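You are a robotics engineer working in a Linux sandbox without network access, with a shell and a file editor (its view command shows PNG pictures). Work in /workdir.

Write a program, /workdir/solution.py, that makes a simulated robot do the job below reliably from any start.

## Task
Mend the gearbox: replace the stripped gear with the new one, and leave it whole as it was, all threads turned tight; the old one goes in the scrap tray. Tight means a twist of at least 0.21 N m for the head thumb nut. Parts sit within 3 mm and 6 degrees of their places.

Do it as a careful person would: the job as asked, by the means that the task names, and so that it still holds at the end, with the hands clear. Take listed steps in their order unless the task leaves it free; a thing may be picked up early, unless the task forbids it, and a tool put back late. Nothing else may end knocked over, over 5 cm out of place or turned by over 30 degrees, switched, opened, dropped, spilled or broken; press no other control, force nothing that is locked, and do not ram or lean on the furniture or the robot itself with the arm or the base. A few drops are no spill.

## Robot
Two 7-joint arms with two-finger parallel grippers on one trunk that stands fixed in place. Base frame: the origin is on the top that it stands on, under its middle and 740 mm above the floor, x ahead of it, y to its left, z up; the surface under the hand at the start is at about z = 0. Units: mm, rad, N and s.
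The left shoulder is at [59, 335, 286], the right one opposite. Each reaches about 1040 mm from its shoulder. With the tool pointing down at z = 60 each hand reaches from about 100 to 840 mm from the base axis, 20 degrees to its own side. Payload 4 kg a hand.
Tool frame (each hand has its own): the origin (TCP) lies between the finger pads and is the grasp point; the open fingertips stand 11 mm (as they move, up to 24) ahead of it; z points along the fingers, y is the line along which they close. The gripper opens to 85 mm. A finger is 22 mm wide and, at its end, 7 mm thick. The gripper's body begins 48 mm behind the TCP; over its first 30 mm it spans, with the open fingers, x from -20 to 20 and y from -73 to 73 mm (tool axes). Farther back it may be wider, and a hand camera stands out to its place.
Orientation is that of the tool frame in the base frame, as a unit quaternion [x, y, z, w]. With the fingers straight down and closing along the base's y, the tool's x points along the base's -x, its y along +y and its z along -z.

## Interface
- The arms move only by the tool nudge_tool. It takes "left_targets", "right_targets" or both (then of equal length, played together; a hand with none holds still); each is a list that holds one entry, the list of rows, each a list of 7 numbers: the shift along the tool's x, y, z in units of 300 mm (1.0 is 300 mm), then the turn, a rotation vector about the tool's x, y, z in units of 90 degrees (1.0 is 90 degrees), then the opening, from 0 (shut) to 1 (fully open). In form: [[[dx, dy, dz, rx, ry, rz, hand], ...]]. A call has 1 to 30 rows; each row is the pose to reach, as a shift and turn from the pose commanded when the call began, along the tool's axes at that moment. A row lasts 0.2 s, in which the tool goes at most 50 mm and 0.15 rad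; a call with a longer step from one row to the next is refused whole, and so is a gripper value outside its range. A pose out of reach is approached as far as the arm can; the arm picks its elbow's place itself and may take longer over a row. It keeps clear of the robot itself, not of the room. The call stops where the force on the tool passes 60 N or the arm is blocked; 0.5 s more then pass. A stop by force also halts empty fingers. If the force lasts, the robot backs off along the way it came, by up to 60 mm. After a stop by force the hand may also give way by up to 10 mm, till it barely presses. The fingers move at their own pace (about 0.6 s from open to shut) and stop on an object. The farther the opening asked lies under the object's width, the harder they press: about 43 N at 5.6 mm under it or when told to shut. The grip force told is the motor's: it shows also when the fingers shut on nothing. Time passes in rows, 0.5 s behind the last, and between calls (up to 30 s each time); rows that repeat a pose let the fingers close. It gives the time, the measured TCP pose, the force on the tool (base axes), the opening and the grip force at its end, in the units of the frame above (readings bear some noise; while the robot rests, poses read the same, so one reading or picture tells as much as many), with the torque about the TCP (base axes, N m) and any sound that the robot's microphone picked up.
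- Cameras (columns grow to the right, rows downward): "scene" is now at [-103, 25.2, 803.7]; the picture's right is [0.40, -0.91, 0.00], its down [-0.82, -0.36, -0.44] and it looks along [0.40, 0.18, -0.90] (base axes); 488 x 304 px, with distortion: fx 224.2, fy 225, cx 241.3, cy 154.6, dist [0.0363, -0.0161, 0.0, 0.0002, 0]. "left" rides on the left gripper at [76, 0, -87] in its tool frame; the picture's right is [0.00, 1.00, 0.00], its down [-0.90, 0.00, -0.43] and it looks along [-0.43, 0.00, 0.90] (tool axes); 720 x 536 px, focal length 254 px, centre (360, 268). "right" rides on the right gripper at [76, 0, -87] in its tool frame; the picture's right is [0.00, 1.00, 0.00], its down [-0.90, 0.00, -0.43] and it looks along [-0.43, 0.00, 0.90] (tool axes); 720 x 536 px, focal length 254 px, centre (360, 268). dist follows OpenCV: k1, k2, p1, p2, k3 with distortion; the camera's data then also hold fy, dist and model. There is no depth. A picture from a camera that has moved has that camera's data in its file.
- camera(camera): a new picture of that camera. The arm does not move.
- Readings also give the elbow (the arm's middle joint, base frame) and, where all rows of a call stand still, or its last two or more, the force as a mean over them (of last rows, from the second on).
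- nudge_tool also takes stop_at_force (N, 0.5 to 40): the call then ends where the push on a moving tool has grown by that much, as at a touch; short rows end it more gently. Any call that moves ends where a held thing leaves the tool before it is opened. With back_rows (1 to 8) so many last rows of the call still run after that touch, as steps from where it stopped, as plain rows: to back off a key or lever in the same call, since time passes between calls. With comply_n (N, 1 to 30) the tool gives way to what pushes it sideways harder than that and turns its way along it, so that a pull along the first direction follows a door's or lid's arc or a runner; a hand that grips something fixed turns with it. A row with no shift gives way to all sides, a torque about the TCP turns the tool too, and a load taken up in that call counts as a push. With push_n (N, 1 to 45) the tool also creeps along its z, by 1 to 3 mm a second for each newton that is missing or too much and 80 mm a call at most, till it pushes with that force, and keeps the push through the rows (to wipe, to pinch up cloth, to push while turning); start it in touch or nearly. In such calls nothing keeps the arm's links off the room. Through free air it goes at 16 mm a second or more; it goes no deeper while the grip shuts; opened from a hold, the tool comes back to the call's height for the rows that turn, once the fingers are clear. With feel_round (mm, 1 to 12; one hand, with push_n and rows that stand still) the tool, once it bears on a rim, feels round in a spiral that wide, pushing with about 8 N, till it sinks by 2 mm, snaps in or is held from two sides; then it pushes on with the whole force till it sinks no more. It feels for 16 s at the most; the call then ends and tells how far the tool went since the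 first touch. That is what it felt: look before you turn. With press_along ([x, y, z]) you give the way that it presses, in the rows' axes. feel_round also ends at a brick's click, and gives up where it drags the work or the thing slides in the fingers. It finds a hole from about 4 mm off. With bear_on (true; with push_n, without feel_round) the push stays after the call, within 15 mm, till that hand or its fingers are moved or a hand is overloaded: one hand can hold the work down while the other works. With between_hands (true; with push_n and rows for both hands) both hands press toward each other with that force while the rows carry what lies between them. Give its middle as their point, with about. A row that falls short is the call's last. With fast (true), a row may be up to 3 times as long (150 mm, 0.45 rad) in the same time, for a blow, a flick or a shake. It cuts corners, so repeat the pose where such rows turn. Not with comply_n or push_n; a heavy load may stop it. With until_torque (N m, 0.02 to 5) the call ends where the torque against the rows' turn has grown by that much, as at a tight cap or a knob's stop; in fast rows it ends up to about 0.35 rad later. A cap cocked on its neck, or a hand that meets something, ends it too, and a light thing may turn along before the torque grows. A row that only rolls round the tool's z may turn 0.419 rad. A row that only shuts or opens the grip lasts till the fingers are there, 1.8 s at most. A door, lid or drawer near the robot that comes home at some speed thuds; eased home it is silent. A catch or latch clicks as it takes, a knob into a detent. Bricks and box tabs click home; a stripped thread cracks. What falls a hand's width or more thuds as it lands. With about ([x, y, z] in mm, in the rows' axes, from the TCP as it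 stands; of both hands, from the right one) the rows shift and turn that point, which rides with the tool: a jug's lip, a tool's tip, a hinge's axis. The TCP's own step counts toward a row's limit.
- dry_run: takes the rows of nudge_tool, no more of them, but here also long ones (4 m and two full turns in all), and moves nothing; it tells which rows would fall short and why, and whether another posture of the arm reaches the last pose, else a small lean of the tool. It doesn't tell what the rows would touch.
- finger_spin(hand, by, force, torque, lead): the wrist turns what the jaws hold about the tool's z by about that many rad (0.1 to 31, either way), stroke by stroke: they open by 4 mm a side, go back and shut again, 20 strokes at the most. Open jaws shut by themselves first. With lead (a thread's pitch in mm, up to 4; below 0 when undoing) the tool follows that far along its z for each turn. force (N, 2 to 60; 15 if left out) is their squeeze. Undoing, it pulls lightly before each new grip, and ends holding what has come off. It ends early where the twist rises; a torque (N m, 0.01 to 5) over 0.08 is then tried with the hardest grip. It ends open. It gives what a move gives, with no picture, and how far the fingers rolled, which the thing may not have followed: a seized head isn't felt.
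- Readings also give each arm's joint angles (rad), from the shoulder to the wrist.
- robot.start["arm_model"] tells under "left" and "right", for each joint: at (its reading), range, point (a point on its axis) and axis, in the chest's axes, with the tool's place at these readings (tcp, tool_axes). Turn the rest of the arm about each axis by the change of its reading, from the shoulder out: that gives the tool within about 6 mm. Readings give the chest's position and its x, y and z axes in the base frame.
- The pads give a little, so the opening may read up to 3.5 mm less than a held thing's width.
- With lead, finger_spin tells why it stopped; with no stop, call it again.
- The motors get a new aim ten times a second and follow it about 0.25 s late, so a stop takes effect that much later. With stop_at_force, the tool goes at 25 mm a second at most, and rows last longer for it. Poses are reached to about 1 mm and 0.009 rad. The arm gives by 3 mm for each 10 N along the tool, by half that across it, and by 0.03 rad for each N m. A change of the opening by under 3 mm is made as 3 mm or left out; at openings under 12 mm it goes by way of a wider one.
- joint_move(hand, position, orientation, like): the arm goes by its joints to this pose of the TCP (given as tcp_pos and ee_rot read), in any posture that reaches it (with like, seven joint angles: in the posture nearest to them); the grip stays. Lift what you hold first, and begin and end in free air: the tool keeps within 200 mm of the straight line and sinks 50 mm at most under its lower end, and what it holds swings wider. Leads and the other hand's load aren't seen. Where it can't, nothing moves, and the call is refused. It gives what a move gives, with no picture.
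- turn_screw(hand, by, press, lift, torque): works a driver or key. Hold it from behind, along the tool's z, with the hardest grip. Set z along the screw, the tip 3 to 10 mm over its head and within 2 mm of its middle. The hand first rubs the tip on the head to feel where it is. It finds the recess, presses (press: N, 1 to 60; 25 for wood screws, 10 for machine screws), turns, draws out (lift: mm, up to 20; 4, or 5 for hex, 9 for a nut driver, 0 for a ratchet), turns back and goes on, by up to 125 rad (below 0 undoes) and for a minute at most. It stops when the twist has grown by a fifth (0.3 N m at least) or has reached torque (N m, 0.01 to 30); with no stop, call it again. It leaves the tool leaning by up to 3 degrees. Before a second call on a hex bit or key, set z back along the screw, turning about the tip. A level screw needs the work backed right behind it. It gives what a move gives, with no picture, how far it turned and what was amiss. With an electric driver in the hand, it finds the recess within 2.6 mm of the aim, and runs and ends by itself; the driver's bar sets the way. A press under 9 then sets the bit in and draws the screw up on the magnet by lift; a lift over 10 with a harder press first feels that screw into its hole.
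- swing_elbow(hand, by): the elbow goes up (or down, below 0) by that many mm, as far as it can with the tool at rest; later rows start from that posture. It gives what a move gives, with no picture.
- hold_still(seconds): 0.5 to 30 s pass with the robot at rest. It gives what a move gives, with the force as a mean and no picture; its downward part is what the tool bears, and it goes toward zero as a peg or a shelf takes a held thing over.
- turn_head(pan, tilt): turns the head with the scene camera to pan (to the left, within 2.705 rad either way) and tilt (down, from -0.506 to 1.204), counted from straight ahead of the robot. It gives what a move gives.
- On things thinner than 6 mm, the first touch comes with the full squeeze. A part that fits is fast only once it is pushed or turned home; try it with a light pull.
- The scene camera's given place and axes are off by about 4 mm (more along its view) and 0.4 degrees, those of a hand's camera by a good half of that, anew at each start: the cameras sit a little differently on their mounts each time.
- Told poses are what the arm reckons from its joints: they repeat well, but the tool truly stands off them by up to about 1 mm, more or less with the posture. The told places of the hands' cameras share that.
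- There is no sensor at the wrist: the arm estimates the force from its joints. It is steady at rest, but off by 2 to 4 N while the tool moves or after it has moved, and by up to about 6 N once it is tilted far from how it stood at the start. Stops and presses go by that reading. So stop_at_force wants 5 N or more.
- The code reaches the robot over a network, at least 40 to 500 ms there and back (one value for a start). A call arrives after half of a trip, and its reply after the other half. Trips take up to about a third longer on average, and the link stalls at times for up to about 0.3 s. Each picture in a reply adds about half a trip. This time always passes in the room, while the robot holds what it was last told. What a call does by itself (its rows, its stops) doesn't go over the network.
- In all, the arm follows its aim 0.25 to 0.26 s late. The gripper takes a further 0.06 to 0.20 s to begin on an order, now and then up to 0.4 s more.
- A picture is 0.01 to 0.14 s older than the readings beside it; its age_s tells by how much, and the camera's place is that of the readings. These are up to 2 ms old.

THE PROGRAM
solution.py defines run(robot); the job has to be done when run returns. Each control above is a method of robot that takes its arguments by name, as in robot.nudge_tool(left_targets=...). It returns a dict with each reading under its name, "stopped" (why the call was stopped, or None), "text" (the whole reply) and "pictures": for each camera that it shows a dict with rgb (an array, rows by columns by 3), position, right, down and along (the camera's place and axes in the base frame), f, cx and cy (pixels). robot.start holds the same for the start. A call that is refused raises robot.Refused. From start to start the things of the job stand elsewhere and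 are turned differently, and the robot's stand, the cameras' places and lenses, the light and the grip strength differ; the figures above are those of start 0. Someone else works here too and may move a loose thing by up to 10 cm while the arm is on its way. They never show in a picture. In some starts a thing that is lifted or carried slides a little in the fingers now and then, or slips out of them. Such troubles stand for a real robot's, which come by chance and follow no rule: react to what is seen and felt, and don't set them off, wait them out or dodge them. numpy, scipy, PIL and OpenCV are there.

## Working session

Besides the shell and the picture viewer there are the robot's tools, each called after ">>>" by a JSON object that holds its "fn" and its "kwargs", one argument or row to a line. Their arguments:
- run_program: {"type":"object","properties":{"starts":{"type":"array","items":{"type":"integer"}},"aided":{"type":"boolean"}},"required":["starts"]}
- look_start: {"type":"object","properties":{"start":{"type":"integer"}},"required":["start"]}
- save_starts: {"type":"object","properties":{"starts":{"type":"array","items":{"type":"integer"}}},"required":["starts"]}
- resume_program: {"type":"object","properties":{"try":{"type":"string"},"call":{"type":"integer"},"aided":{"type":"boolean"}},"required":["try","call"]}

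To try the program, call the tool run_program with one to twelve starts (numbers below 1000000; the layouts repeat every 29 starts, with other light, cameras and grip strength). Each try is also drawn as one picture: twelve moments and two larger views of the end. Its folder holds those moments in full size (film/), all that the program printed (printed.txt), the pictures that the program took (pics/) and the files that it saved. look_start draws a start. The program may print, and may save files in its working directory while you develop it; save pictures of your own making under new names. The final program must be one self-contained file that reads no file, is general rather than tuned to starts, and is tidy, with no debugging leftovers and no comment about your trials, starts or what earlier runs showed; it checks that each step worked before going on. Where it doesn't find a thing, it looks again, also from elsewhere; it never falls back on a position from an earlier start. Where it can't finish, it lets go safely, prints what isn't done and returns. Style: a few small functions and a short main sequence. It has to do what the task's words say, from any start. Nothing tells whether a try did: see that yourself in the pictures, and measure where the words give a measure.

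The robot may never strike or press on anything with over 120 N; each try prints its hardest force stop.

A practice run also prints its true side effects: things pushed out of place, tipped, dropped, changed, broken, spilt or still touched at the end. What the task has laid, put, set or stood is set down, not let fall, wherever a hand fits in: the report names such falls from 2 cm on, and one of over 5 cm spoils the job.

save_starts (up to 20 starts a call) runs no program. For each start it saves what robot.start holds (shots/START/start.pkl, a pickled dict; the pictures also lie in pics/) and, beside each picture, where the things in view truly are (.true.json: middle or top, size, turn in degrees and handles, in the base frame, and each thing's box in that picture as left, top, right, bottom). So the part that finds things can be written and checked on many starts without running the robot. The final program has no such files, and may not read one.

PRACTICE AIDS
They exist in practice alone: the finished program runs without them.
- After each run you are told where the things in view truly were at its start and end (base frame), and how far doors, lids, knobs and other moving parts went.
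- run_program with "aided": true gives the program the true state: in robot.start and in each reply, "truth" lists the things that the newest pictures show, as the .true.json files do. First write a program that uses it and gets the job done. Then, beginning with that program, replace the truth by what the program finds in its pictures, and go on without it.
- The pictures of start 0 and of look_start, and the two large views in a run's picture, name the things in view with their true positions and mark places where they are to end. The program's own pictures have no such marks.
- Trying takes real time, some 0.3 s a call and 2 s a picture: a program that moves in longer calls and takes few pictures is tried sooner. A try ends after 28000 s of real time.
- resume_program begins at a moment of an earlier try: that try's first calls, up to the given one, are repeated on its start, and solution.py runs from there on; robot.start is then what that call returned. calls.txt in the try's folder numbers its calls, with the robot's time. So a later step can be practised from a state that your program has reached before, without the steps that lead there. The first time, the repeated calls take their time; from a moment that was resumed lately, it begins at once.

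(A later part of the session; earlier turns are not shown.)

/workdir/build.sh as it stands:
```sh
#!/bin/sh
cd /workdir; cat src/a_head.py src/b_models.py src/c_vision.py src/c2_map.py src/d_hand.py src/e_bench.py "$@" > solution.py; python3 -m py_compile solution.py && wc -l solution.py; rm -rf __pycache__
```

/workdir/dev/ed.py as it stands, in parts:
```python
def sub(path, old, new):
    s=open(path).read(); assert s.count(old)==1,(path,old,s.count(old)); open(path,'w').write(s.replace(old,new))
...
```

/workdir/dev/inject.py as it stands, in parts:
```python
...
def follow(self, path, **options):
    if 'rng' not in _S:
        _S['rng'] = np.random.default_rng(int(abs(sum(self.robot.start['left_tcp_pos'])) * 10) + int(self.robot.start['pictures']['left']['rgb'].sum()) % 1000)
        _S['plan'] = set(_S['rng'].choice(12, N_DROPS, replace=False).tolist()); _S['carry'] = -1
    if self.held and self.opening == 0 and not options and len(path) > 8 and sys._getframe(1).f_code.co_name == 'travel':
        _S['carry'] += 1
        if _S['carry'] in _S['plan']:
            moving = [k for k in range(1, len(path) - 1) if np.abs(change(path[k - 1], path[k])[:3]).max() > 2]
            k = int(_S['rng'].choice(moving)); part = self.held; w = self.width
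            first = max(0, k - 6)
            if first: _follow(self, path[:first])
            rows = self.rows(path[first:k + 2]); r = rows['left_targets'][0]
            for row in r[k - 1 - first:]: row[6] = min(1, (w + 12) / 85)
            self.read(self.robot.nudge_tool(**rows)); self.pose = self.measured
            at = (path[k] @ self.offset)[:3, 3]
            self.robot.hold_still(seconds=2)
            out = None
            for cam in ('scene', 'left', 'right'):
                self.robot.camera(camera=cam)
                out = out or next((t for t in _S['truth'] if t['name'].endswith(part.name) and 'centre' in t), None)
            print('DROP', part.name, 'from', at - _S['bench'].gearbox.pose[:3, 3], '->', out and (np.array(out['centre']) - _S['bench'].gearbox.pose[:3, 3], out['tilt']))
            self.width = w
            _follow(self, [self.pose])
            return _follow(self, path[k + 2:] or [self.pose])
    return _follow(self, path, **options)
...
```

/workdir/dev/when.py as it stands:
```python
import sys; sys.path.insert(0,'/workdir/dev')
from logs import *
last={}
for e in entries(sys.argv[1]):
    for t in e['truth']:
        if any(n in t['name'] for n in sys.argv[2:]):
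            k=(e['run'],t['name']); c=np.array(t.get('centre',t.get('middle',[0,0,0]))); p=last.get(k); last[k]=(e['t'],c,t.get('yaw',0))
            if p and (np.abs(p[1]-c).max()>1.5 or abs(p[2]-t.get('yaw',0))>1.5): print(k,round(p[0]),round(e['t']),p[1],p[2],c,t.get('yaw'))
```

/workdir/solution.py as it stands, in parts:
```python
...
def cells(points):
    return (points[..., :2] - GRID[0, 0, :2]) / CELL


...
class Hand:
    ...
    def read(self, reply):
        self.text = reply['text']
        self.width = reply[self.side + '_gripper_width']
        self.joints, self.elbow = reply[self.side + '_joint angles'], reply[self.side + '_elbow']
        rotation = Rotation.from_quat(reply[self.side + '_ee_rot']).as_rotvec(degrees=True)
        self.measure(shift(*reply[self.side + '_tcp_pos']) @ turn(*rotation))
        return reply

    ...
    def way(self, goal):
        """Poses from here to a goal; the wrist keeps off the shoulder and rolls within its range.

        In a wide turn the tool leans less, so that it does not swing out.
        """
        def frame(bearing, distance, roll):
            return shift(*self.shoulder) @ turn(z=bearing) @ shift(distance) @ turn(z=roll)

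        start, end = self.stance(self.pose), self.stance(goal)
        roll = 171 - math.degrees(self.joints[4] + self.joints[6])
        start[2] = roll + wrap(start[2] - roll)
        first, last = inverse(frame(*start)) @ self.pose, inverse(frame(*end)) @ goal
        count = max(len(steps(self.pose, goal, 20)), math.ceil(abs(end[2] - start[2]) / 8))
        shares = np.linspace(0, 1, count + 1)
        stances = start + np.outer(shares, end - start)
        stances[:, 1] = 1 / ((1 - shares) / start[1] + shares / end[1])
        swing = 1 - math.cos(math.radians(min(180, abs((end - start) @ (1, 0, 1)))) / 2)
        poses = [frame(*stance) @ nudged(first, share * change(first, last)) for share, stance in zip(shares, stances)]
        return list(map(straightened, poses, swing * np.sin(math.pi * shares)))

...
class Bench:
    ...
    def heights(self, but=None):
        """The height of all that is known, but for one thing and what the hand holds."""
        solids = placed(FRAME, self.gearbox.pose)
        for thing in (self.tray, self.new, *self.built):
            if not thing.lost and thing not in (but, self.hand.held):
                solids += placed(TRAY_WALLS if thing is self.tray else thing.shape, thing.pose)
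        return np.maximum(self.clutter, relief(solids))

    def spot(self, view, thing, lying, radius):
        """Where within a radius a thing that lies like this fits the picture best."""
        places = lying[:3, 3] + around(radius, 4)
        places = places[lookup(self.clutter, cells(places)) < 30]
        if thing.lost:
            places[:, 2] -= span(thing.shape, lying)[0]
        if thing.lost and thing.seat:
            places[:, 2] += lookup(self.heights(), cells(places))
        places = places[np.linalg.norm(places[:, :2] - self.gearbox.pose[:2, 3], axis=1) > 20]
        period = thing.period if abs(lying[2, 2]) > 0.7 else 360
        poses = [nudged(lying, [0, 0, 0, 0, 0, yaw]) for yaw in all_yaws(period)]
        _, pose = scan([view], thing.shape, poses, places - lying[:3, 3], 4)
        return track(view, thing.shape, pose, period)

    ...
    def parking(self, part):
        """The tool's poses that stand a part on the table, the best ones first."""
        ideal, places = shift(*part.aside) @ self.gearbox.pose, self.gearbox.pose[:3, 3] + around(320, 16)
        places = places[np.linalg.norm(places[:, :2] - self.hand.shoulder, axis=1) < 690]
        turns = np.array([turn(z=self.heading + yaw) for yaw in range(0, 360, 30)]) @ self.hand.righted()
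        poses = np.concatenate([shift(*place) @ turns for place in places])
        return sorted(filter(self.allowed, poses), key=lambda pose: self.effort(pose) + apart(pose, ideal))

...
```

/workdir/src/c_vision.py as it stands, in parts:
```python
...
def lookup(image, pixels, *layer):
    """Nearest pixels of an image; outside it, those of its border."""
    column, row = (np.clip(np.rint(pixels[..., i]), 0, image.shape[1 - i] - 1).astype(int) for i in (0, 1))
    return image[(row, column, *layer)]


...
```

View /workdir/runs/047_start158/film.png

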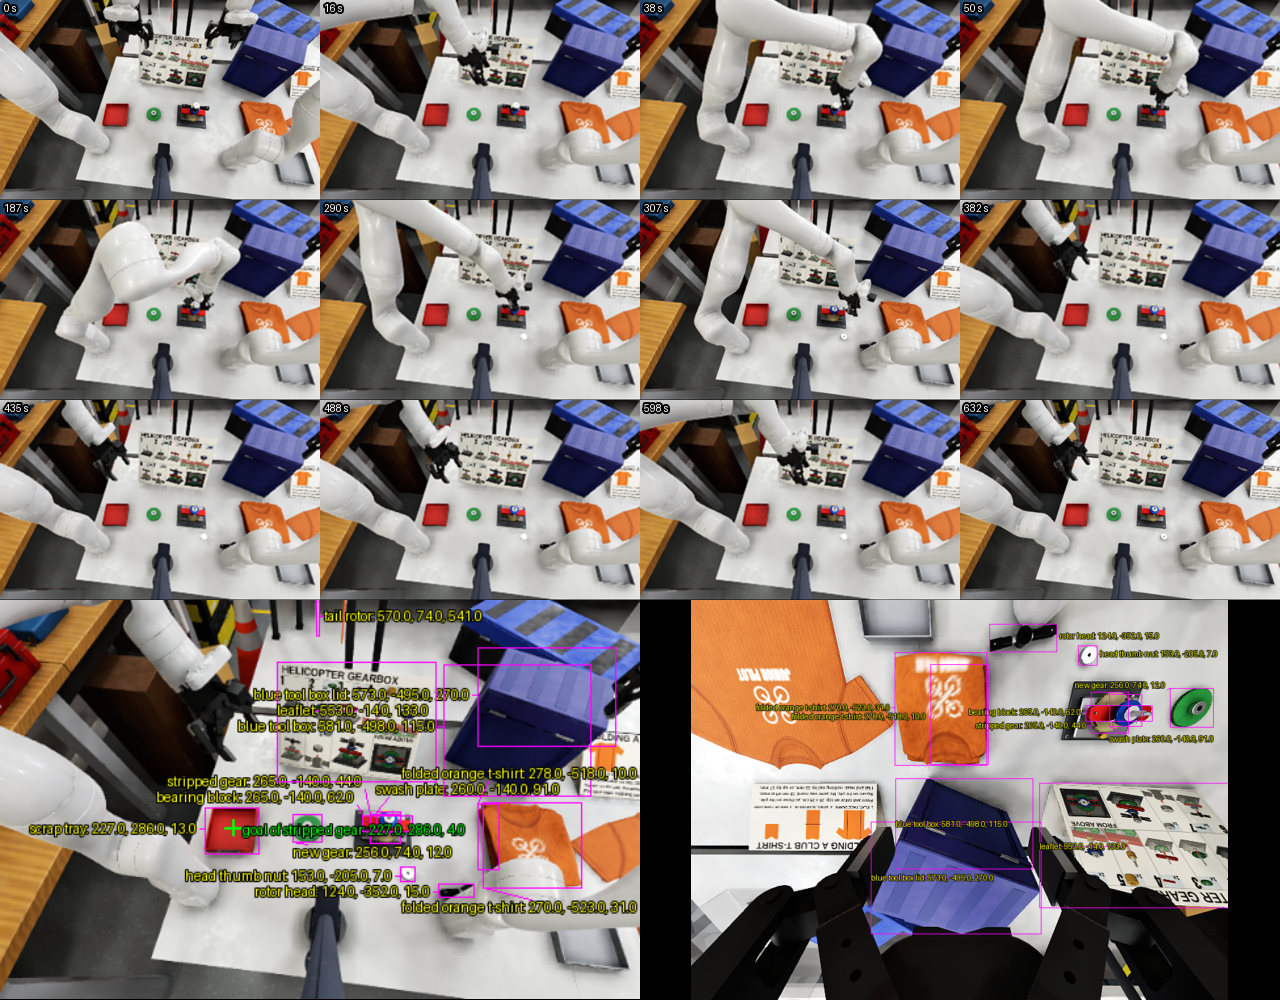

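```bash
cd /workdir && cp -r src old/src047 && cat dev/ed.py && python3 - <<'EOF'
exec(open('/workdir/dev/ed.py').read())
sub(D, """        stances[:, 1] = 1 / ((1 - shares) / start[1] + shares / end[1])
""", """        weights = shares * np.sinc(shares * (end[0] - start[0]) / 180) / np.sinc((end[0] - start[0]) / 180)
        stances[:, 1] = np.maximum(1 / (weights[::-1] / start[1] + weights / end[1]), min(start[1], end[1]))
""")
sub(D, """Poses from here to a goal; the wrist keeps off the shoulder and rolls within its range.""",
       """Poses from here to a goal; the wrist goes straight, but round the shoulder, and rolls within its range.""")
sub(E, """        if thing.lost and thing.seat:
            places[:, 2] += lookup(self.heights(), cells(places))
""", """        if thing.lost and thing.seat:
            places = places[places[:, 0] < self.gearbox.pose[0, 3] + 190]
            places[:, 2] += lookup(self.heights(), cells(places))
""")
sub(E, """        places = places[np.linalg.norm(places[:, :2] - self.hand.shoulder, axis=1) < 690]
""", """        from_trunk, from_shoulder = np.linalg.norm([places[:, :2], places[:, :2] - self.hand.shoulder], axis=2)
        places = places[(from_trunk > 170) & (from_shoulder < 690)]
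""")
EOF
./build.sh; awk 'length>120' solution.py; sed -n '/^def scan/,/^def find_edges/p' src/c_vision.py; sed -n '/^def around/,/^def scan/p' src/c_vision.py; (OMP_NUM_THREADS=1 timeout 500 python3 dev/mock.py "[]" | tail -5) & (OMP_NUM_THREADS=1 timeout 500 python3 dev/mock.py "[drop('rotor head',1)]" | tail -5) ; wait
```

```text
def sub(path, old, new):
    s=open(path).read(); assert s.count(old)==1,(path,old,s.count(old)); open(path,'w').write(s.replace(old,new))
def between(path, a, b, new):
    s=open(path).read(); assert s.count(a)==1,(a,s.count(a)); i=s.index(a); j=s.index(b,i+1) if b else len(s); open(path,'w').write(s[:i]+new+s[j:])
A,B,C,M,D,E=('/workdir/src/'+f for f in 'a_head.py b_models.py c_vision.py c2_map.py d_hand.py e_bench.py'.split())
1264 solution.py
def scan(views, shape, poses, offsets, step, exposed=0.6):
    """Try the shape at each pose with each offset, then closer round the best ones; the top score and its pose."""
    def rate(view, pose, edges, tried, few, reach):
        stride = max(1, len(edges[0]) // 16) if few else 1
        points, normals, inside, outside = (values[::stride] for values in edges)
        pixels = view.project(apply(pose, points) + tried[:, None])
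        shown = contrast(view, pixels, normals, inside, outside, max(1.5, reach * view.scale(pose)))
        return rating(shown, inside, exposed) * (len(edges[0]) >= 12)

    def ranked(pose, outlines, tried, *how):
        scores = best_two([rate(view, pose, edges, tried, *how) for view, edges in zip(views, outlines)])
        return scores.max(), tried[np.argsort(-scores)]

    found = 0.0, poses[0]
    for pose in poses if len(offsets) else ():
        outlines = [outline(view, shape, pose, 2 * view.scale(pose)) for view in views]
        _, left = ranked(pose, outlines, offsets, True, 0.8 * step)
        _, left = ranked(pose, outlines, left[:100 + len(left) // 50], False, 0.8 * step)
        closer = (left[:20, None] + around(step / 2, step / 3)).reshape(-1, 3)
        score, left = ranked(pose, outlines, closer, False, 0.4 * step)
        found = best(found, (float(score), shift(*left[0]) @ pose))
    return found


def find_edges(view, shape, pose, reach):
def around(radius, step):
    """Level offsets on a grid within a radius."""
    line = np.arange(-(radius // step), radius // step + 1) * step
    grid = np.stack(np.meshgrid(line, line, [0.0]), -1).reshape(-1, 3)
    return grid[np.linalg.norm(grid, axis=1) <= radius]


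def scan(views, shape, poses, offsets, step, exposed=0.6):
The gearbox is mended.
t 279 [('stripp', [-50.0, 372.0, -28.0, 0.0, 0.0, -45.0]), ('bearin', [-0.0, -0.0, 0.0, 0.0, 0.0, 0.0]), ('shaft ', [-0.0, -0.0, 0.0, 0.0, 0.0, 0.0]), ('swash ', [-0.0, -0.0, 0.0, 0.0, 0.0, -0.0]), ('rotor ', [-0.0, -0.0, 0.0, 0.0, 0.0, 0.0]), ('thumb ', [-0.0, -0.0, -12.0, 0.0, 0.0, 30.0]), ('new ge', [-0.0, -0.0, 0.0, -0.0, -0.0, -165.0])]
MOCK: slip rotor head
Setback: the rotor head slipped out of the fingers
The gearbox is mended.
t 335 [('stripp', [-50.0, 372.0, -28.0, 0.0, 0.0, -45.0]), ('bearin', [-0.0, -0.0, 0.0, 0.0, 0.0, 0.0]), ('shaft ', [-0.0, -0.0, 0.0, 0.0, 0.0, -0.0]), ('swash ', [-0.0, -0.0, 0.0, 0.0, 0.0, -0.0]), ('rotor ', [0.0, -0.0, 0.0, 0.0, 0.0, -0.0]), ('thumb ', [-0.0, -0.0, -12.0, 0.0, 0.0, 30.0]), ('new ge', [-0.0, -0.0, 0.0, -0.0, -0.0, -165.0])]
```

```bash
cd /workdir && sed "s/_S\['plan'\] = set(_S\['rng'\].choice(12, N_DROPS, replace=False).tolist())/_S['plan'] = {0, int(_S['rng'].integers(2, 13))}/" dev/inject.py > dev/inject_nut.py && grep -n plan dev/inject_nut.py && ./build.sh dev/harness.py dev/inject_nut.py
```

```text
8:        _S['plan'] = {0, int(_S['rng'].integers(2, 13))}; _S['carry'] = -1
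11:        if _S['carry'] in _S['plan']:
1375 solution.py
```

>>> {"fn": "run_program", "kwargs": {
  "starts": [164,165,166,167,168,169,170,171,172,173],
  "aided": true
}}

```text
start 164: the program ran to its end; ended at 486 s after 134 calls; force stops 0; side effects: none; picture: runs/048_start164/film.png
truly, at the start (base frame, mm): new gear middle [150.0, 31.0, 12.0], turned 77.0 degrees; bearing block middle [315.0, -90.0, 62.0], turned -90.0 degrees; swash plate middle [310.0, -90.0, 91.0], turned -90.0 degrees; rotor head middle [315.0, -90.0, 115.0], turned -90.0 degrees; head thumb nut middle [315.0, -90.0, 136.0], turned -90.0 degrees; stripped gear middle [315.0, -90.0, 44.0], turned -90.0 degrees; scrap tray top [345.0, 270.0, 4.0], turned -39.0 degrees; leaflet middle [580.0, -29.0, 133.0], turned -93.0 degrees; scrap tray middle [345.0, 270.0, 13.0], turned -39.0 degrees; blue tool box lid middle [623.0, -445.0, 270.0], turned to -0.0 degrees (shut 0.0, open 100.0); blue tool box middle [631.0, -448.0, 115.0], turned 65.0 degrees
truly, at the end (base frame, mm): new gear middle [150.0, 31.0, 12.0], turned 77.0 degrees; bearing block middle [315.0, -90.0, 62.0], turned -90.0 degrees; swash plate middle [310.0, -90.0, 91.0], turned -90.0 degrees; rotor head middle [315.0, -90.0, 115.0], turned -90.0 degrees; head thumb nut middle [-55.0, -135.0, 7.0], turned -163.0 degrees; stripped gear middle [315.0, -90.0, 44.0], turned -91.0 degrees; scrap tray top [345.0, 270.0, 4.0], turned -39.0 degrees; blue tool box lid middle [623.0, -445.0, 270.0], turned to -0.0 degrees (shut 0.0, open 100.0); scrap tray middle [345.0, 270.0, 13.0], turned -39.0 degrees; folded orange t-shirt middle [320.0, -473.0, 31.0], turned -89.0 degrees; folded orange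 t-shirt middle [328.0, -468.0, 10.0], turned -91.0 degrees; leaflet middle [580.0, -29.0, 133.0], turned -93.0 degrees; blue tool box middle [631.0, -448.0, 115.0], turned 65.0 degrees
truly, parts that move: blue tool box lid turns from 0 (shut) to 100 (open) degrees: -0 at the start, -0 to -0 on the way, -0 at the end
265 DROP thumb nut from [-11.1  -5.  150.1] -> (array([-370.3,  -45.2,    7. ]), 0)
270 Setback: the thumb nut slipped out of the fingers
356 Setback: the fingers cannot get at the thumb nut
384 Setback: the fingers cannot get at the thumb nut
412 Setback: the fingers cannot get at the thumb nut
442 Setback: the fingers cannot get at the thumb nut
476 Setback: the fingers cannot get at the thumb nut
486 Not done: lay aside thumb nut

start 165: the program ran to its end; ended at 988 s after 341 calls; force stops 0; side effects: none; picture: runs/048_start165/film.png
truly, at the start (base frame, mm): new gear middle [249.0, 116.0, 12.0], turned -177.0 degrees; bearing block middle [315.0, -140.0, 62.0], turned -90.0 degrees; swash plate middle [310.0, -140.0, 91.0], turned -90.0 degrees; rotor head middle [315.0, -140.0, 115.0], turned -90.0 degrees; head thumb nut middle [315.0, -140.0, 136.0], turned -90.0 degrees; stripped gear middle [315.0, -140.0, 44.0], turned -90.0 degrees; scrap tray top [409.0, 270.0, 4.0], turned -105.0 degrees; tail rotor middle [620.0, 75.0, 541.0], turned to -0.0 degrees (shut 0.0, open 360.0); leaflet middle [548.0, -50.0, 133.0], turned -80.0 degrees; blue tool box lid middle [623.0, -495.0, 270.0], turned to -0.0 degrees (shut 0.0, open 100.0); scrap tray middle [409.0, 270.0, 13.0], turned -105.0 degrees
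truly, at the end (base frame, mm): new gear middle [315.0, -139.0, 44.0], turned -83.0 degrees; bearing block middle [315.0, -139.0, 62.0], turned -90.0 degrees; swash plate middle [310.0, -140.0, 91.0], turned -90.0 degrees; rotor head middle [315.0, -140.0, 115.0], turned -90.0 degrees; head thumb nut middle [315.0, -140.0, 136.0], turned 118.0 degrees; stripped gear middle [411.0, 271.0, 16.0], turned 172.0 degrees; scrap tray top [409.0, 270.0, 4.0], turned -105.0 degrees; blue tool box lid middle [623.0, -495.0, 270.0], turned to -0.0 degrees (shut 0.0, open 100.0); scrap tray middle [409.0, 270.0, 13.0], turned -105.0 degrees; folded orange t-shirt middle [320.0, -523.0, 31.0], turned -89.0 degrees; tail rotor middle [620.0, 75.0, 541.0], turned to -0.0 degrees (shut 0.0, open 360.0); folded orange t-shirt middle [329.0, -518.0, 10.0], turned -91.0 degrees; leaflet middle [548.0, -50.0, 133.0], turned -80.0 degrees; blue tool box middle [631.0, -498.0, 115.0], turned 65.0 degrees
truly, parts that move: tail rotor turns from 0 (shut) to 360 (open) degrees: -0 at the start, -0 to -0 on the way, -0 at the end; blue tool box lid turns from 0 (shut) to 100 (open) degrees: -0 at the start, -0 to -0 on the way, -0 at the end
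268 DROP thumb nut from [-47.9 -22.3 133.4] -> (array([-224.8,  -95. ,   15. ]), 90)
273 Setback: the thumb nut slipped out of the fingers
531 DROP stripped gear from [ 83.  177.2 138.2] -> (array([ 80.2, 165. ,  19. ]), 11)
535 Setback: the stripped gear slipped out of the fingers
988 The gearbox is mended.

start 166: the program ran to its end; ended at 918 s after 276 calls; force stops 0; side effects: none; picture: runs/048_start166/film.png
truly, at the start (base frame, mm): new gear middle [231.0, 13.0, 12.0], turned 25.0 degrees; bearing block middle [265.0, -140.0, 62.0], turned -90.0 degrees; swash plate middle [260.0, -140.0, 91.0], turned -90.0 degrees; rotor head middle [265.0, -140.0, 115.0], turned -90.0 degrees; head thumb nut middle [265.0, -140.0, 136.0], turned -90.0 degrees; stripped gear middle [265.0, -140.0, 44.0], turned -90.0 degrees; scrap tray top [201.0, 181.0, 4.0], turned -172.0 degrees; leaflet middle [549.0, -15.0, 133.0], turned -95.0 degrees; scrap tray middle [201.0, 181.0, 13.0], turned -172.0 degrees; blue tool box lid middle [573.0, -495.0, 270.0], turned to -0.0 degrees (shut 0.0, open 100.0)
truly, at the end (base frame, mm): new gear middle [265.0, -140.0, 44.0], turned 101.0 degrees; bearing block middle [265.0, -140.0, 62.0], turned -90.0 degrees; swash plate middle [260.0, -140.0, 91.0], turned -90.0 degrees; rotor head middle [265.0, -139.0, 115.0], turned -90.0 degrees; head thumb nut middle [265.0, -140.0, 136.0], turned -119.0 degrees; stripped gear middle [204.0, 183.0, 16.0], turned 180.0 degrees; scrap tray top [201.0, 181.0, 4.0], turned -172.0 degrees; blue tool box lid middle [573.0, -495.0, 270.0], turned to -0.0 degrees (shut 0.0, open 100.0); scrap tray middle [201.0, 181.0, 13.0], turned -172.0 degrees; folded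 orange t-shirt middle [270.0, -523.0, 31.0], turned -89.0 degrees; leaflet middle [549.0, -15.0, 133.0], turned -95.0 degrees; blue tool box middle [581.0, -498.0, 115.0], turned 65.0 degrees; folded orange t-shirt middle [279.0, -518.0, 10.0], turned -91.0 degrees
truly, parts that move: blue tool box lid turns from 0 (shut) to 100 (open) degrees: -0 at the start, -0 to -0 on the way, -0 at the end
272 DROP thumb nut from [-33.5 -18.9 138. ] -> (array([-172.6, -107.7,    7. ]), 0)
276 Setback: the thumb nut slipped out of the fingers
437 DROP bearing block from [  7.2  10.8 150.1] -> (array([ 0.4,  0.3, 62. ]), 0)
442 Setback: the bearing block slipped out of the fingers
918 The gearbox is mended.

start 167: the program ran to its end; ended at 1131 s after 347 calls; force stops 0; side effects: none; picture: runs/048_start167/film.png
truly, at the start (base frame, mm): new gear middle [250.0, 57.0, 12.0], turned -179.0 degrees; bearing block middle [265.0, -140.0, 62.0], turned -90.0 degrees; swash plate middle [260.0, -140.0, 91.0], turned -90.0 degrees; rotor head middle [265.0, -140.0, 115.0], turned -90.0 degrees; head thumb nut middle [265.0, -140.0, 136.0], turned -90.0 degrees; stripped gear middle [265.0, -140.0, 44.0], turned -90.0 degrees; scrap tray top [397.0, 270.0, 4.0], turned -80.0 degrees; tail rotor middle [570.0, 75.0, 541.0], turned to -0.0 degrees (shut 0.0, open 360.0); scrap tray middle [397.0, 270.0, 13.0], turned -80.0 degrees; leaflet middle [555.0, -80.0, 133.0], turned -90.0 degrees; blue tool box lid middle [573.0, -495.0, 270.0], turned to -0.0 degrees (shut 0.0, open 100.0)
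truly, at the end (base frame, mm): new gear middle [265.0, -140.0, 44.0], turned -105.0 degrees; bearing block middle [265.0, -139.0, 62.0], turned -90.0 degrees; swash plate middle [260.0, -140.0, 91.0], turned -90.0 degrees; rotor head middle [266.0, -140.0, 115.0], turned -90.0 degrees; head thumb nut middle [265.0, -140.0, 136.0], turned -15.0 degrees; stripped gear middle [400.0, 272.0, 16.0], turned -105.0 degrees; scrap tray top [397.0, 270.0, 4.0], turned -80.0 degrees; blue tool box lid middle [573.0, -495.0, 270.0], turned to -0.0 degrees (shut 0.0, open 100.0); scrap tray middle [397.0, 270.0, 13.0], turned -80.0 degrees; tail rotor middle [570.0, 75.0, 541.0], turned to -0.0 degrees (shut 0.0, open 360.0); folded orange t-shirt middle [270.0, -523.0, 31.0], turned -89.0 degrees; blue tool box middle [581.0, -498.0, 115.0], turned 65.0 degrees; folded orange t-shirt middle [279.0, -518.0, 10.0], turned -91.0 degrees
truly, parts that move: tail rotor turns from 0 (shut) to 360 (open) degrees: -0 at the start, -0 to -0 on the way, -0 at the end; blue tool box lid turns from 0 (shut) to 100 (open) degrees: -0 at the start, -0 to -0 on the way, -0 at the end
280 DROP thumb nut from [-31.8 -61.9 136. ] -> (array([-144., -149.,   15.]), 90)
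285 Setback: the thumb nut slipped out of the fingers
390 DROP rotor head from [ -7.7 -92.2 115.9] -> (array([  60., -117.,   15.]), 180)
396 Setback: the rotor head slipped out of the fingers
461 Setback: the rotor head slipped out of the fingers
1131 The gearbox is mended.

start 168: the program ran to its end; ended at 525 s after 142 calls; force stops 0; side effects: rotor nut on the floor; picture: runs/048_start168/film.png
truly, at the start (base frame, mm): new gear middle [254.0, 78.0, 12.0], turned -10.0 degrees; bearing block middle [265.0, -140.0, 62.0], turned -90.0 degrees; swash plate middle [260.0, -140.0, 91.0], turned -90.0 degrees; rotor head middle [265.0, -140.0, 115.0], turned -90.0 degrees; head thumb nut middle [265.0, -140.0, 136.0], turned -90.0 degrees; stripped gear middle [265.0, -140.0, 44.0], turned -90.0 degrees; scrap tray top [253.0, 282.0, 4.0], turned -53.0 degrees; leaflet middle [534.0, -29.0, 133.0], turned -94.0 degrees; blue tool box lid middle [573.0, -495.0, 270.0], turned to -0.0 degrees (shut 0.0, open 100.0); scrap tray middle [253.0, 282.0, 13.0], turned -53.0 degrees; blue tool box middle [581.0, -498.0, 115.0], turned 65.0 degrees
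truly, at the end (base frame, mm): new gear middle [254.0, 78.0, 12.0], turned -10.0 degrees; bearing block middle [265.0, -140.0, 62.0], turned -90.0 degrees; swash plate middle [260.0, -140.0, 91.0], turned -90.0 degrees; rotor head middle [265.0, -140.0, 115.0], turned -90.0 degrees; head thumb nut middle [-551.0, 566.0, -733.0], turned -170.0 degrees; stripped gear middle [265.0, -140.0, 44.0], turned -90.0 degrees; scrap tray top [253.0, 282.0, 4.0], turned -53.0 degrees; blue tool box lid middle [573.0, -495.0, 270.0], turned to -0.0 degrees (shut 0.0, open 100.0); scrap tray middle [253.0, 282.0, 13.0], turned -53.0 degrees; folded orange t-shirt middle [270.0, -523.0, 31.0], turned -89.0 degrees; leaflet middle [534.0, -29.0, 133.0], turned -94.0 degrees; blue tool box middle [581.0, -498.0, 115.0], turned 65.0 degrees; folded orange t-shirt middle [279.0, -518.0, 10.0], turned -91.0 degrees
truly, parts that move: blue tool box lid turns from 0 (shut) to 100 (open) degrees: -0 at the start, -0 to -0 on the way, -0 at the end
265 DROP thumb nut from [ -9.4 -17.3 150.1] -> (array([-816.1,  705.9, -733. ]), 180)
271 Setback: the thumb nut slipped out of the fingers
316 Setback: the fingers cannot get at the thumb nut
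354 Setback: the fingers cannot get at the thumb nut
421 Setback: the fingers cannot get at the thumb nut
463 Setback: the fingers cannot get at the thumb nut
506 Setback: the fingers cannot get at the thumb nut
525 Not done: lay aside thumb nut

start 169: the program ran to its end; ended at 1004 s after 291 calls; force stops 0; side effects: none; picture: runs/048_start169/film.png
truly, at the start (base frame, mm): new gear middle [396.0, 221.0, 12.0], turned -137.0 degrees; bearing block middle [315.0, -90.0, 62.0], turned -90.0 degrees; swash plate middle [310.0, -90.0, 91.0], turned -90.0 degrees; rotor head middle [315.0, -90.0, 115.0], turned -90.0 degrees; head thumb nut middle [315.0, -90.0, 136.0], turned -90.0 degrees; stripped gear middle [315.0, -90.0, 44.0], turned -90.0 degrees; scrap tray top [219.0, 294.0, 4.0], turned -102.0 degrees; scrap tray middle [219.0, 294.0, 13.0], turned -102.0 degrees; leaflet middle [585.0, 52.0, 133.0], turned -92.0 degrees
truly, at the end (base frame, mm): new gear middle [316.0, -90.0, 44.0], turned -112.0 degrees; bearing block middle [315.0, -90.0, 62.0], turned -90.0 degrees; swash plate middle [317.0, -86.0, 91.0], turned 149.0 degrees; rotor head middle [315.0, -90.0, 115.0], turned -89.0 degrees; head thumb nut middle [315.0, -90.0, 136.0], turned 131.0 degrees; stripped gear middle [220.0, 295.0, 16.0], turned -135.0 degrees; scrap tray top [219.0, 294.0, 4.0], turned -102.0 degrees; blue tool box lid middle [623.0, -445.0, 270.0], turned to -0.0 degrees (shut 0.0, open 100.0); scrap tray middle [219.0, 294.0, 13.0], turned -102.0 degrees; folded orange t-shirt middle [320.0, -473.0, 31.0], turned -89.0 degrees; leaflet middle [585.0, 52.0, 133.0], turned -92.0 degrees; folded orange t-shirt middle [328.0,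 -468.0, 10.0], turned -91.0 degrees; blue tool box middle [631.0, -448.0, 115.0], turned 65.0 degrees
truly, parts that move: blue tool box lid turns from 0 (shut) to 100 (open) degrees: -0 at the start, -0 to -0 on the way, -0 at the end
277 DROP thumb nut from [-81.  -42.   49.3] -> (array([-98.3, -38. ,   7. ]), 0)
283 Setback: the thumb nut slipped out of the fingers
607 DROP swash plate from [-28.1 -42.9 150. ] -> (array([-282.3,  -87. ,    9. ]), 0)
613 Setback: the swash plate slipped out of the fingers
1003 The gearbox is mended.

start 170: the program ran to its end; ended at 554 s after 154 calls; force stops 0; side effects: none; picture: runs/048_start170/film.png
truly, at the start (base frame, mm): new gear middle [213.0, 75.0, 12.0], turned 130.0 degrees; bearing block middle [265.0, -90.0, 62.0], turned -90.0 degrees; swash plate middle [260.0, -90.0, 91.0], turned -90.0 degrees; rotor head middle [265.0, -90.0, 115.0], turned -90.0 degrees; head thumb nut middle [265.0, -90.0, 136.0], turned -90.0 degrees; stripped gear middle [265.0, -90.0, 44.0], turned -90.0 degrees; scrap tray top [288.0, 347.0, 4.0], turned -92.0 degrees; leaflet middle [502.0, -23.0, 133.0], turned -81.0 degrees; scrap tray middle [288.0, 347.0, 13.0], turned -92.0 degrees; blue tool box lid middle [573.0, -445.0, 270.0], turned to -0.0 degrees (shut 0.0, open 100.0)
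truly, at the end (base frame, mm): new gear middle [213.0, 75.0, 12.0], turned 130.0 degrees; bearing block middle [265.0, -90.0, 62.0], turned -90.0 degrees; swash plate middle [260.0, -90.0, 91.0], turned -90.0 degrees; rotor head middle [265.0, -90.0, 115.0], turned -90.0 degrees; head thumb nut middle [188.0, -136.0, 11.0], turned 9.0 degrees; stripped gear middle [265.0, -90.0, 44.0], turned -90.0 degrees; scrap tray top [288.0, 347.0, 4.0], turned -92.0 degrees; blue tool box lid middle [573.0, -445.0, 270.0], turned to -0.0 degrees (shut 0.0, open 100.0); scrap tray middle [288.0, 347.0, 13.0], turned -92.0 degrees; leaflet middle [502.0, -23.0, 133.0], turned -81.0 degrees; folded orange t-shirt middle [270.0, -473.0, 31.0], turned -89.0 degrees; blue tool box middle [581.0, -448.0, 115.0], turned 65.0 degrees; folded orange t-shirt middle [278.0, -468.0, 10.0], turned -91.0 degrees
truly, parts that move: blue tool box lid turns from 0 (shut) to 100 (open) degrees: -0 at the start, -0 to -0 on the way, -0 at the end
280 DROP thumb nut from [-30.7 -23.4 144. ] -> (array([-77.6, -45.6,  11. ]), 163)
285 Setback: the thumb nut slipped out of the fingers
373 Setback: the fingers cannot get at the thumb nut
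412 Setback: the fingers cannot get at the thumb nut
452 Setback: the fingers cannot get at the thumb nut
493 Setback: the fingers cannot get at the thumb nut
534 Setback: the fingers cannot get at the thumb nut
554 Not done: lay aside thumb nut

start 171: the program ran to its end; ended at 370 s after 115 calls; force stops 0; side effects: none; picture: runs/048_start171/film.png
truly, at the start (base frame, mm): new gear middle [212.0, 100.0, 12.0], turned -27.0 degrees; bearing block middle [265.0, -140.0, 62.0], turned -90.0 degrees; swash plate middle [260.0, -140.0, 91.0], turned -90.0 degrees; rotor head middle [265.0, -140.0, 115.0], turned -90.0 degrees; head thumb nut middle [265.0, -140.0, 136.0], turned -90.0 degrees; stripped gear middle [265.0, -140.0, 44.0], turned -90.0 degrees; scrap tray top [251.0, 310.0, 4.0], turned -86.0 degrees; leaflet middle [498.0, -43.0, 133.0], turned -90.0 degrees; blue tool box lid middle [573.0, -495.0, 270.0], turned to -0.0 degrees (shut 0.0, open 100.0); scrap tray middle [251.0, 310.0, 13.0], turned -86.0 degrees; blue tool box middle [581.0, -498.0, 115.0], turned 65.0 degrees
truly, at the end (base frame, mm): new gear middle [212.0, 100.0, 12.0], turned -27.0 degrees; bearing block middle [265.0, -140.0, 62.0], turned -90.0 degrees; swash plate middle [260.0, -140.0, 91.0], turned -90.0 degrees; rotor head middle [265.0, -140.0, 115.0], turned -90.0 degrees; head thumb nut middle [72.0, -207.0, 7.0], turned -6.0 degrees; stripped gear middle [265.0, -140.0, 44.0], turned -90.0 degrees; scrap tray top [251.0, 310.0, 4.0], turned -86.0 degrees; blue tool box lid middle [573.0, -495.0, 270.0], turned to -0.0 degrees (shut 0.0, open 100.0); folded orange t-shirt middle [270.0, -523.0, 31.0], turned -89.0 degrees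; folded orange t-shirt middle [279.0, -518.0, 10.0], turned -91.0 degrees; open day tray middle [55.0, -610.0, 13.0], turned -90.0 degrees; blue tool box middle [581.0, -498.0, 115.0], turned 65.0 degrees; leaflet middle [498.0, -43.0, 133.0], turned -90.0 degrees
truly, parts that move: blue tool box lid turns from 0 (shut) to 100 (open) degrees: -0 at the start, -0 to -0 on the way, -0 at the end
269 DROP thumb nut from [ -60.1 -119.6   49.9] -> (array([ -58.1, -116.4,   15. ]), 90)
273 Setback: the thumb nut slipped out of the fingers
353 Setback: the fingers cannot get at the rotor head
361 Setback: the hand does not come clear
363 Setback: the hand does not come clear
364 Setback: the hand does not come clear
366 Setback: the hand does not come clear
368 Setback: the hand does not come clear
370 Not done: lay aside rotor head

start 172: the program ran to its end; ended at 1063 s after 314 calls; force stops 0; side effects: none; picture: runs/048_start172/film.png
truly, at the start (base frame, mm): new gear middle [251.0, 88.0, 12.0], turned -119.0 degrees; bearing block middle [315.0, -90.0, 62.0], turned -90.0 degrees; swash plate middle [310.0, -90.0, 91.0], turned -90.0 degrees; rotor head middle [315.0, -90.0, 115.0], turned -90.0 degrees; head thumb nut middle [315.0, -90.0, 136.0], turned -90.0 degrees; stripped gear middle [315.0, -90.0, 44.0], turned -90.0 degrees; scrap tray top [234.0, 291.0, 4.0], turned 158.0 degrees; leaflet middle [554.0, 105.0, 133.0], turned -82.0 degrees; tail rotor middle [620.0, 125.0, 541.0], turned to -0.0 degrees (shut 0.0, open 360.0); blue tool box lid middle [623.0, -445.0, 270.0], turned to -0.0 degrees (shut 0.0, open 100.0); scrap tray middle [234.0, 291.0, 13.0], turned 158.0 degrees; blue tool box middle [631.0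, -448.0, 115.0], turned 65.0 degrees
truly, at the end (base frame, mm): new gear middle [315.0, -90.0, 44.0], turned -43.0 degrees; bearing block middle [315.0, -90.0, 62.0], turned -90.0 degrees; swash plate middle [310.0, -90.0, 91.0], turned -90.0 degrees; rotor head middle [315.0, -89.0, 115.0], turned -90.0 degrees; head thumb nut middle [315.0, -90.0, 136.0], turned 90.0 degrees; stripped gear middle [232.0, 290.0, 16.0], turned -135.0 degrees; scrap tray top [234.0, 291.0, 4.0], turned 158.0 degrees; blue tool box lid middle [623.0, -445.0, 270.0], turned to -0.0 degrees (shut 0.0, open 100.0); scrap tray middle [234.0, 291.0, 13.0], turned 158.0 degrees; leaflet middle [554.0, 105.0, 133.0], turned -82.0 degrees; folded orange t-shirt middle [320.0, -473.0, 31.0], turned -89.0 degrees; tail rotor middle [620.0, 125.0, 541.0], turned to -0.0 degrees (shut 0.0, open 360.0); folded orange t-shirt middle [328.0, -468.0, 10.0], turned -91.0 degrees; blue tool box middle [631.0, -448.0, 115.0], turned 65.0 degrees
truly, parts that move: tail rotor turns from 0 (shut) to 360 (open) degrees: -0 at the start, -0 to -0 on the way, -0 at the end; blue tool box lid turns from 0 (shut) to 100 (open) degrees: -0 at the start, -0 to -0 on the way, -0 at the end
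276 DROP thumb nut from [-71.9 -35.7  49.3] -> (array([-113.6,  -43.3,    7. ]), 0)
282 Setback: the thumb nut slipped out of the fingers
666 DROP swash plate from [-55.  -13.3 149.9] -> (array([-81.6, -39.3,  14. ]), 12)
672 Setback: the swash plate slipped out of the fingers
1063 The gearbox is mended.

start 173: the program ran to its end; ended at 1410 s after 510 calls; force stops 0; side effects: none; picture: runs/048_start173/film.png
truly, at the start (base frame, mm): new gear middle [293.0, 164.0, 12.0], turned 117.0 degrees; bearing block middle [315.0, -90.0, 62.0], turned -90.0 degrees; swash plate middle [310.0, -90.0, 91.0], turned -90.0 degrees; rotor head middle [315.0, -90.0, 115.0], turned -90.0 degrees; head thumb nut middle [315.0, -90.0, 136.0], turned -90.0 degrees; stripped gear middle [315.0, -90.0, 44.0], turned -90.0 degrees; scrap tray top [347.0, 352.0, 4.0], turned -86.0 degrees; leaflet middle [516.0, 8.0, 133.0], turned -82.0 degrees; scrap tray middle [347.0, 352.0, 13.0], turned -86.0 degrees
truly, at the end (base frame, mm): new gear middle [315.0, -90.0, 44.0], turned -168.0 degrees; bearing block middle [315.0, -90.0, 62.0], turned 90.0 degrees; swash plate middle [310.0, -90.0, 91.0], turned -90.0 degrees; rotor head middle [315.0, -90.0, 115.0], turned -90.0 degrees; head thumb nut middle [315.0, -90.0, 136.0], turned -149.0 degrees; stripped gear middle [348.0, 355.0, 16.0], turned -120.0 degrees; scrap tray top [347.0, 352.0, 4.0], turned -86.0 degrees; blue tool box lid middle [623.0, -445.0, 270.0], turned to -0.0 degrees (shut 0.0, open 100.0); scrap tray middle [347.0, 352.0, 13.0], turned -86.0 degrees; leaflet middle [516.0, 8.0, 133.0], turned -82.0 degrees; folded orange t-shirt middle [320.0, -473.0, 31.0], turned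 -89.0 degrees; folded orange t-shirt middle [328.0, -468.0, 10.0], turned -91.0 degrees; blue tool box middle [631.0, -448.0, 115.0], turned 65.0 degrees
truly, parts that move: blue tool box lid turns from 0 (shut) to 100 (open) degrees: -0 at the start, -0 to -0 on the way, -0 at the end
277 DROP thumb nut from [-40.2 -20.4 147.4] -> (array([-137. ,  -31.9,    7. ]), 180)
283 Setback: the thumb nut slipped out of the fingers
578 DROP bearing block from [-27.7  37.9 151. ] -> None
584 Setback: the bearing block slipped out of the fingers
691 Setback: the shaft collar slipped out of the fingers
876 Setback: the nut slides over its thread, so it is upside down
1064 Setback: the nut slides over its thread, so it is upside down
1410 The gearbox is mended.
```

```bash
cd /workdir && ./build.sh && python3 dev/when.py '048*' leaflet 'tail rotor' | head
```

```text
1264 solution.py
```

```bash
cd /workdir && awk '$1>=290 && $1<=366' runs/048_start171/verbose.txt | grep -v "settle\|TAKE\|track #" | sed 's/  */ /g' | cut -c1-260
```

```text
 290.3 . l [ 238. -113.6 240.6] h86 p29 w85.1 F [-0.8, 2.7, 0.0] q [ 0.8 0.2 -0.2 2. -0.5 0.6 1. ] 
 293.1 . l [ 204.6 -261.8 219. ] h90 p30 w85.1 F [-0.5, 4.4, 1.0] q [ 1.2 0.5 -0. 1.7 -0.3 0.5 0.6] 
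 299.2 . l [ 134.5 -214. 89.4] h75 p30 w85.1 F [-0.6, 2.0, -0.2] q [ 1. 0.7 -0.4 2. -0.3 0.1 0.9] 
 302.7 . l [ 231.7 -157.9 149.9] h75 p30 w85.1 F [-0.6, 3.5, -0.8] q [ 0.7 0.5 -0.5 1.9 -0.3 0.3 1. ] 
 306.3 . l [ 288.1 -255.8 110.3] h75 p30 w85.1 F [-0.9, 2.7, 0.7] q [ 0.8 0.8 -0.4 1.6 -0.2 0.5 1. ] 
 306.3 study #9 0.84 thumb nut [ 205.2 -254.9] [ 198.3 -255.6 14.9] y90.0 t90 true [206.0, -256.0, 15.0] 90.0 tilt 90 ERR [-1.2 0.4 -0. ] 0.0 12s
 306.3 grip 5 lean 2
 309.6 . l [ 288.5 -255.6 110.1] h75 p30 w42.8 F [0.2, 0.5, -1.0] q [ 0.8 0.8 -0.4 1.6 -0.2 0.5 1. ] 
 314.6 . l [ 204.6 -254.9 88.5] h180 p2 w42.8 F [0.6, 4.5, 0.7] q [ 1.5 0.9 0.4 1.3 -0.4 1. -1.1] 
 315.6 . l [ 205.1 -254.1 62.5] h180 p2 w42.8 F [-1.4, 2.9, -0.7] q [ 1.5 0.9 0.4 1.3 -0.4 1. -1. ] 
 315.6 see thumb nut True [ 198.4 -254.8 14.9] y90.0 t90 true [206.0, -256.0, 15.0] 90.0 tilt 90 ERR [-1.1 1.2 -0. ] 0.0
 317.4 . l [ 204.8 -254.5 62.9] h180 p2 w42.8 F [-1.4, 2.9, -0.4] q [ 1.5 0.9 0.4 1.3 -0.4 1. -1. ] 
 319.6 . l [ 205. -254.3 31.9] h180 p2 w42.8 F [-1.9, 0.8, 0.0] q [ 1.5 1. 0.4 1.3 -0.4 0.9 -1. ] 
 320.8 . l [ 205. -254.3 31.9] h180 p2 w29.7 F [-1.9, 0.9, 0.1] q [ 1.5 1. 0.4 1.3 -0.4 0.9 -1. ] 
 326.6 . l [ 203.9 -149.1 163.6] h89 p32 w29.7 F [0.2, 4.6, -1.2] q [ 0.8 0.4 -0.5 2.1 -0.4 0.2 0.8] 
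 329.4 . l [ 77.2 -194.3 62.2] h60 p60 w29.7 F [2.0, 2.9, 1.1] q [ 0.4 1.3 -1. 2.2 0.2 -0.5 1.2] 
 329.4 LOWER
 332.6 . l [ 77. -194.1 21.6] h60 p60 w29.7 F [-0.4, 2.9, 2.0] q [ 0.4 1.4 -0.9 2.2 0.3 -0.5 1.3] ['stopped in row 12 (left hand): the force on the tool changed by as much as was asked; the commanded pose now l']
 332.6 lower -> -0.6
 333.7 . l [ 77. -194.1 21.5] h60 p60 w41.7 F [-0.2, 2.9, 1.1] q [ 0.4 1.4 -0.9 2.2 0.3 -0.5 1.3] 
 334.5 . l [ 85.8 -179.2 31.7] h60 p60 w41.7 F [-1.5, 2.8, -1.3] q [ 0.4 1.4 -0.9 2.2 0.3 -0.5 1.3] 
 336.3 . l [ 86.6 -179.1 60.9] h60 p60 w41.7 F [-0.6, 2.6, -1.2] q [ 0.4 1.3 -1. 2.2 0.3 -0.4 1.2] 
 336.3 SEARCH thumb nut
 341.0 . l [ 71.8 -203.9 219.8] h-0 p30 w41.7 F [-0.6, 2.4, -0.4] q [ 0.8 0.9 -1.1 1.2 0.3 1.3 1.4] 
 346.8 . l [ 48.2 -127.1 90.8] h30 p30 w41.7 F [-2.1, 3.4, 0.9] q [ 0.7 0.8 -0.9 2. 0.3 0.4 1.1] 
 349.9 . l [ 157.6 -156.6 90. ] h30 p30 w41.7 F [-3.5, 2.8, 0.7] q [ 0.5 1. -0.9 1.7 0.3 0.7 1.2] 
 353.1 . l [ 127.5 -265.8 89.7] h30 p30 w41.7 F [-1.0, 4.5, 0.8] q [ 0.8 1.1 -0.9 1.4 0.3 0.8 1.2] 
 353.1 study #14 0.95 thumb nut [ 70.8 -206.7] [ 71.4 -206.3 0. ] y-28.1 t0 true [72.0, -207.0, 7.0] -6.0 tilt 0 ERR [-0.6 0.7 -0.5] 0.0 14s
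 353.1 LAY_ASIDE rotor head
 353.1 Setback: the fingers cannot get at the rotor head
 353.1 LET_GO
 359.8 . l [ 127.5 -265.8 89.9] h30 p30 w53.5 F [-0.9, 4.7, 0.9] q [ 0.8 1.1 -0.9 1.4 0.3 0.8 1.2] 
 359.8 WITHDRAW
 360.8 . l [ 128.5 -266.1 126.8] h30 p30 w53.5 F [-1.1, 3.7, -0.6] q [ 0.8 1. -0.9 1.4 0.3 0.9 1.1] ['left hand out of reach, approached as far as the arm can: row 2 (row 2: the arm would meet the other arm; shor']
 360.8 Setback: the hand does not come clear
 360.8 LET_GO
 361.8 . l [ 128.1 -266.3 126.4] h30 p30 w65.5 F [-1.0, 3.3, -0.7] q [ 0.8 1. -0.9 1.4 0.3 0.9 1.1] 
 361.8 WITHDRAW
 362.7 . l [ 128.1 -266.3 126.4] h30 p30 w65.5 F [-1.1, 3.3, -0.8] q [ 0.8 1. -0.9 1.4 0.3 0.9 1.1] ['left hand out of reach, approached as far as the arm can: row 1 (row 1: the arm would meet the other arm; shor']
 362.7 Setback: the hand does not come clear
 362.7 LET_GO
 363.7 . l [ 128.1 -266.3 126.4] h30 p30 w77.6 F [-1.0, 3.3, -0.8] q [ 0.8 1. -0.9 1.4 0.3 0.9 1.1] 
 363.7 WITHDRAW
 364.5 . l [ 128.1 -266.3 126.4] h30 p30 w77.6 F [-1.0, 3.4, -0.8] q [ 0.8 1. -0.9 1.4 0.3 0.9 1.1] ['left hand out of reach, approached as far as the arm can: row 1 (row 1: the arm would meet the other arm; shor']
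 364.5 Setback: the hand does not come clear
 364.5 LET_GO
 365.6 . l [ 128. -266.3 126.3] h30 p30 w85.1 F [-1.1, 3.3, -0.7] q [ 0.8 1. -0.9 1.4 0.3 0.9 1.1] 
 365.6 WITHDRAW
```

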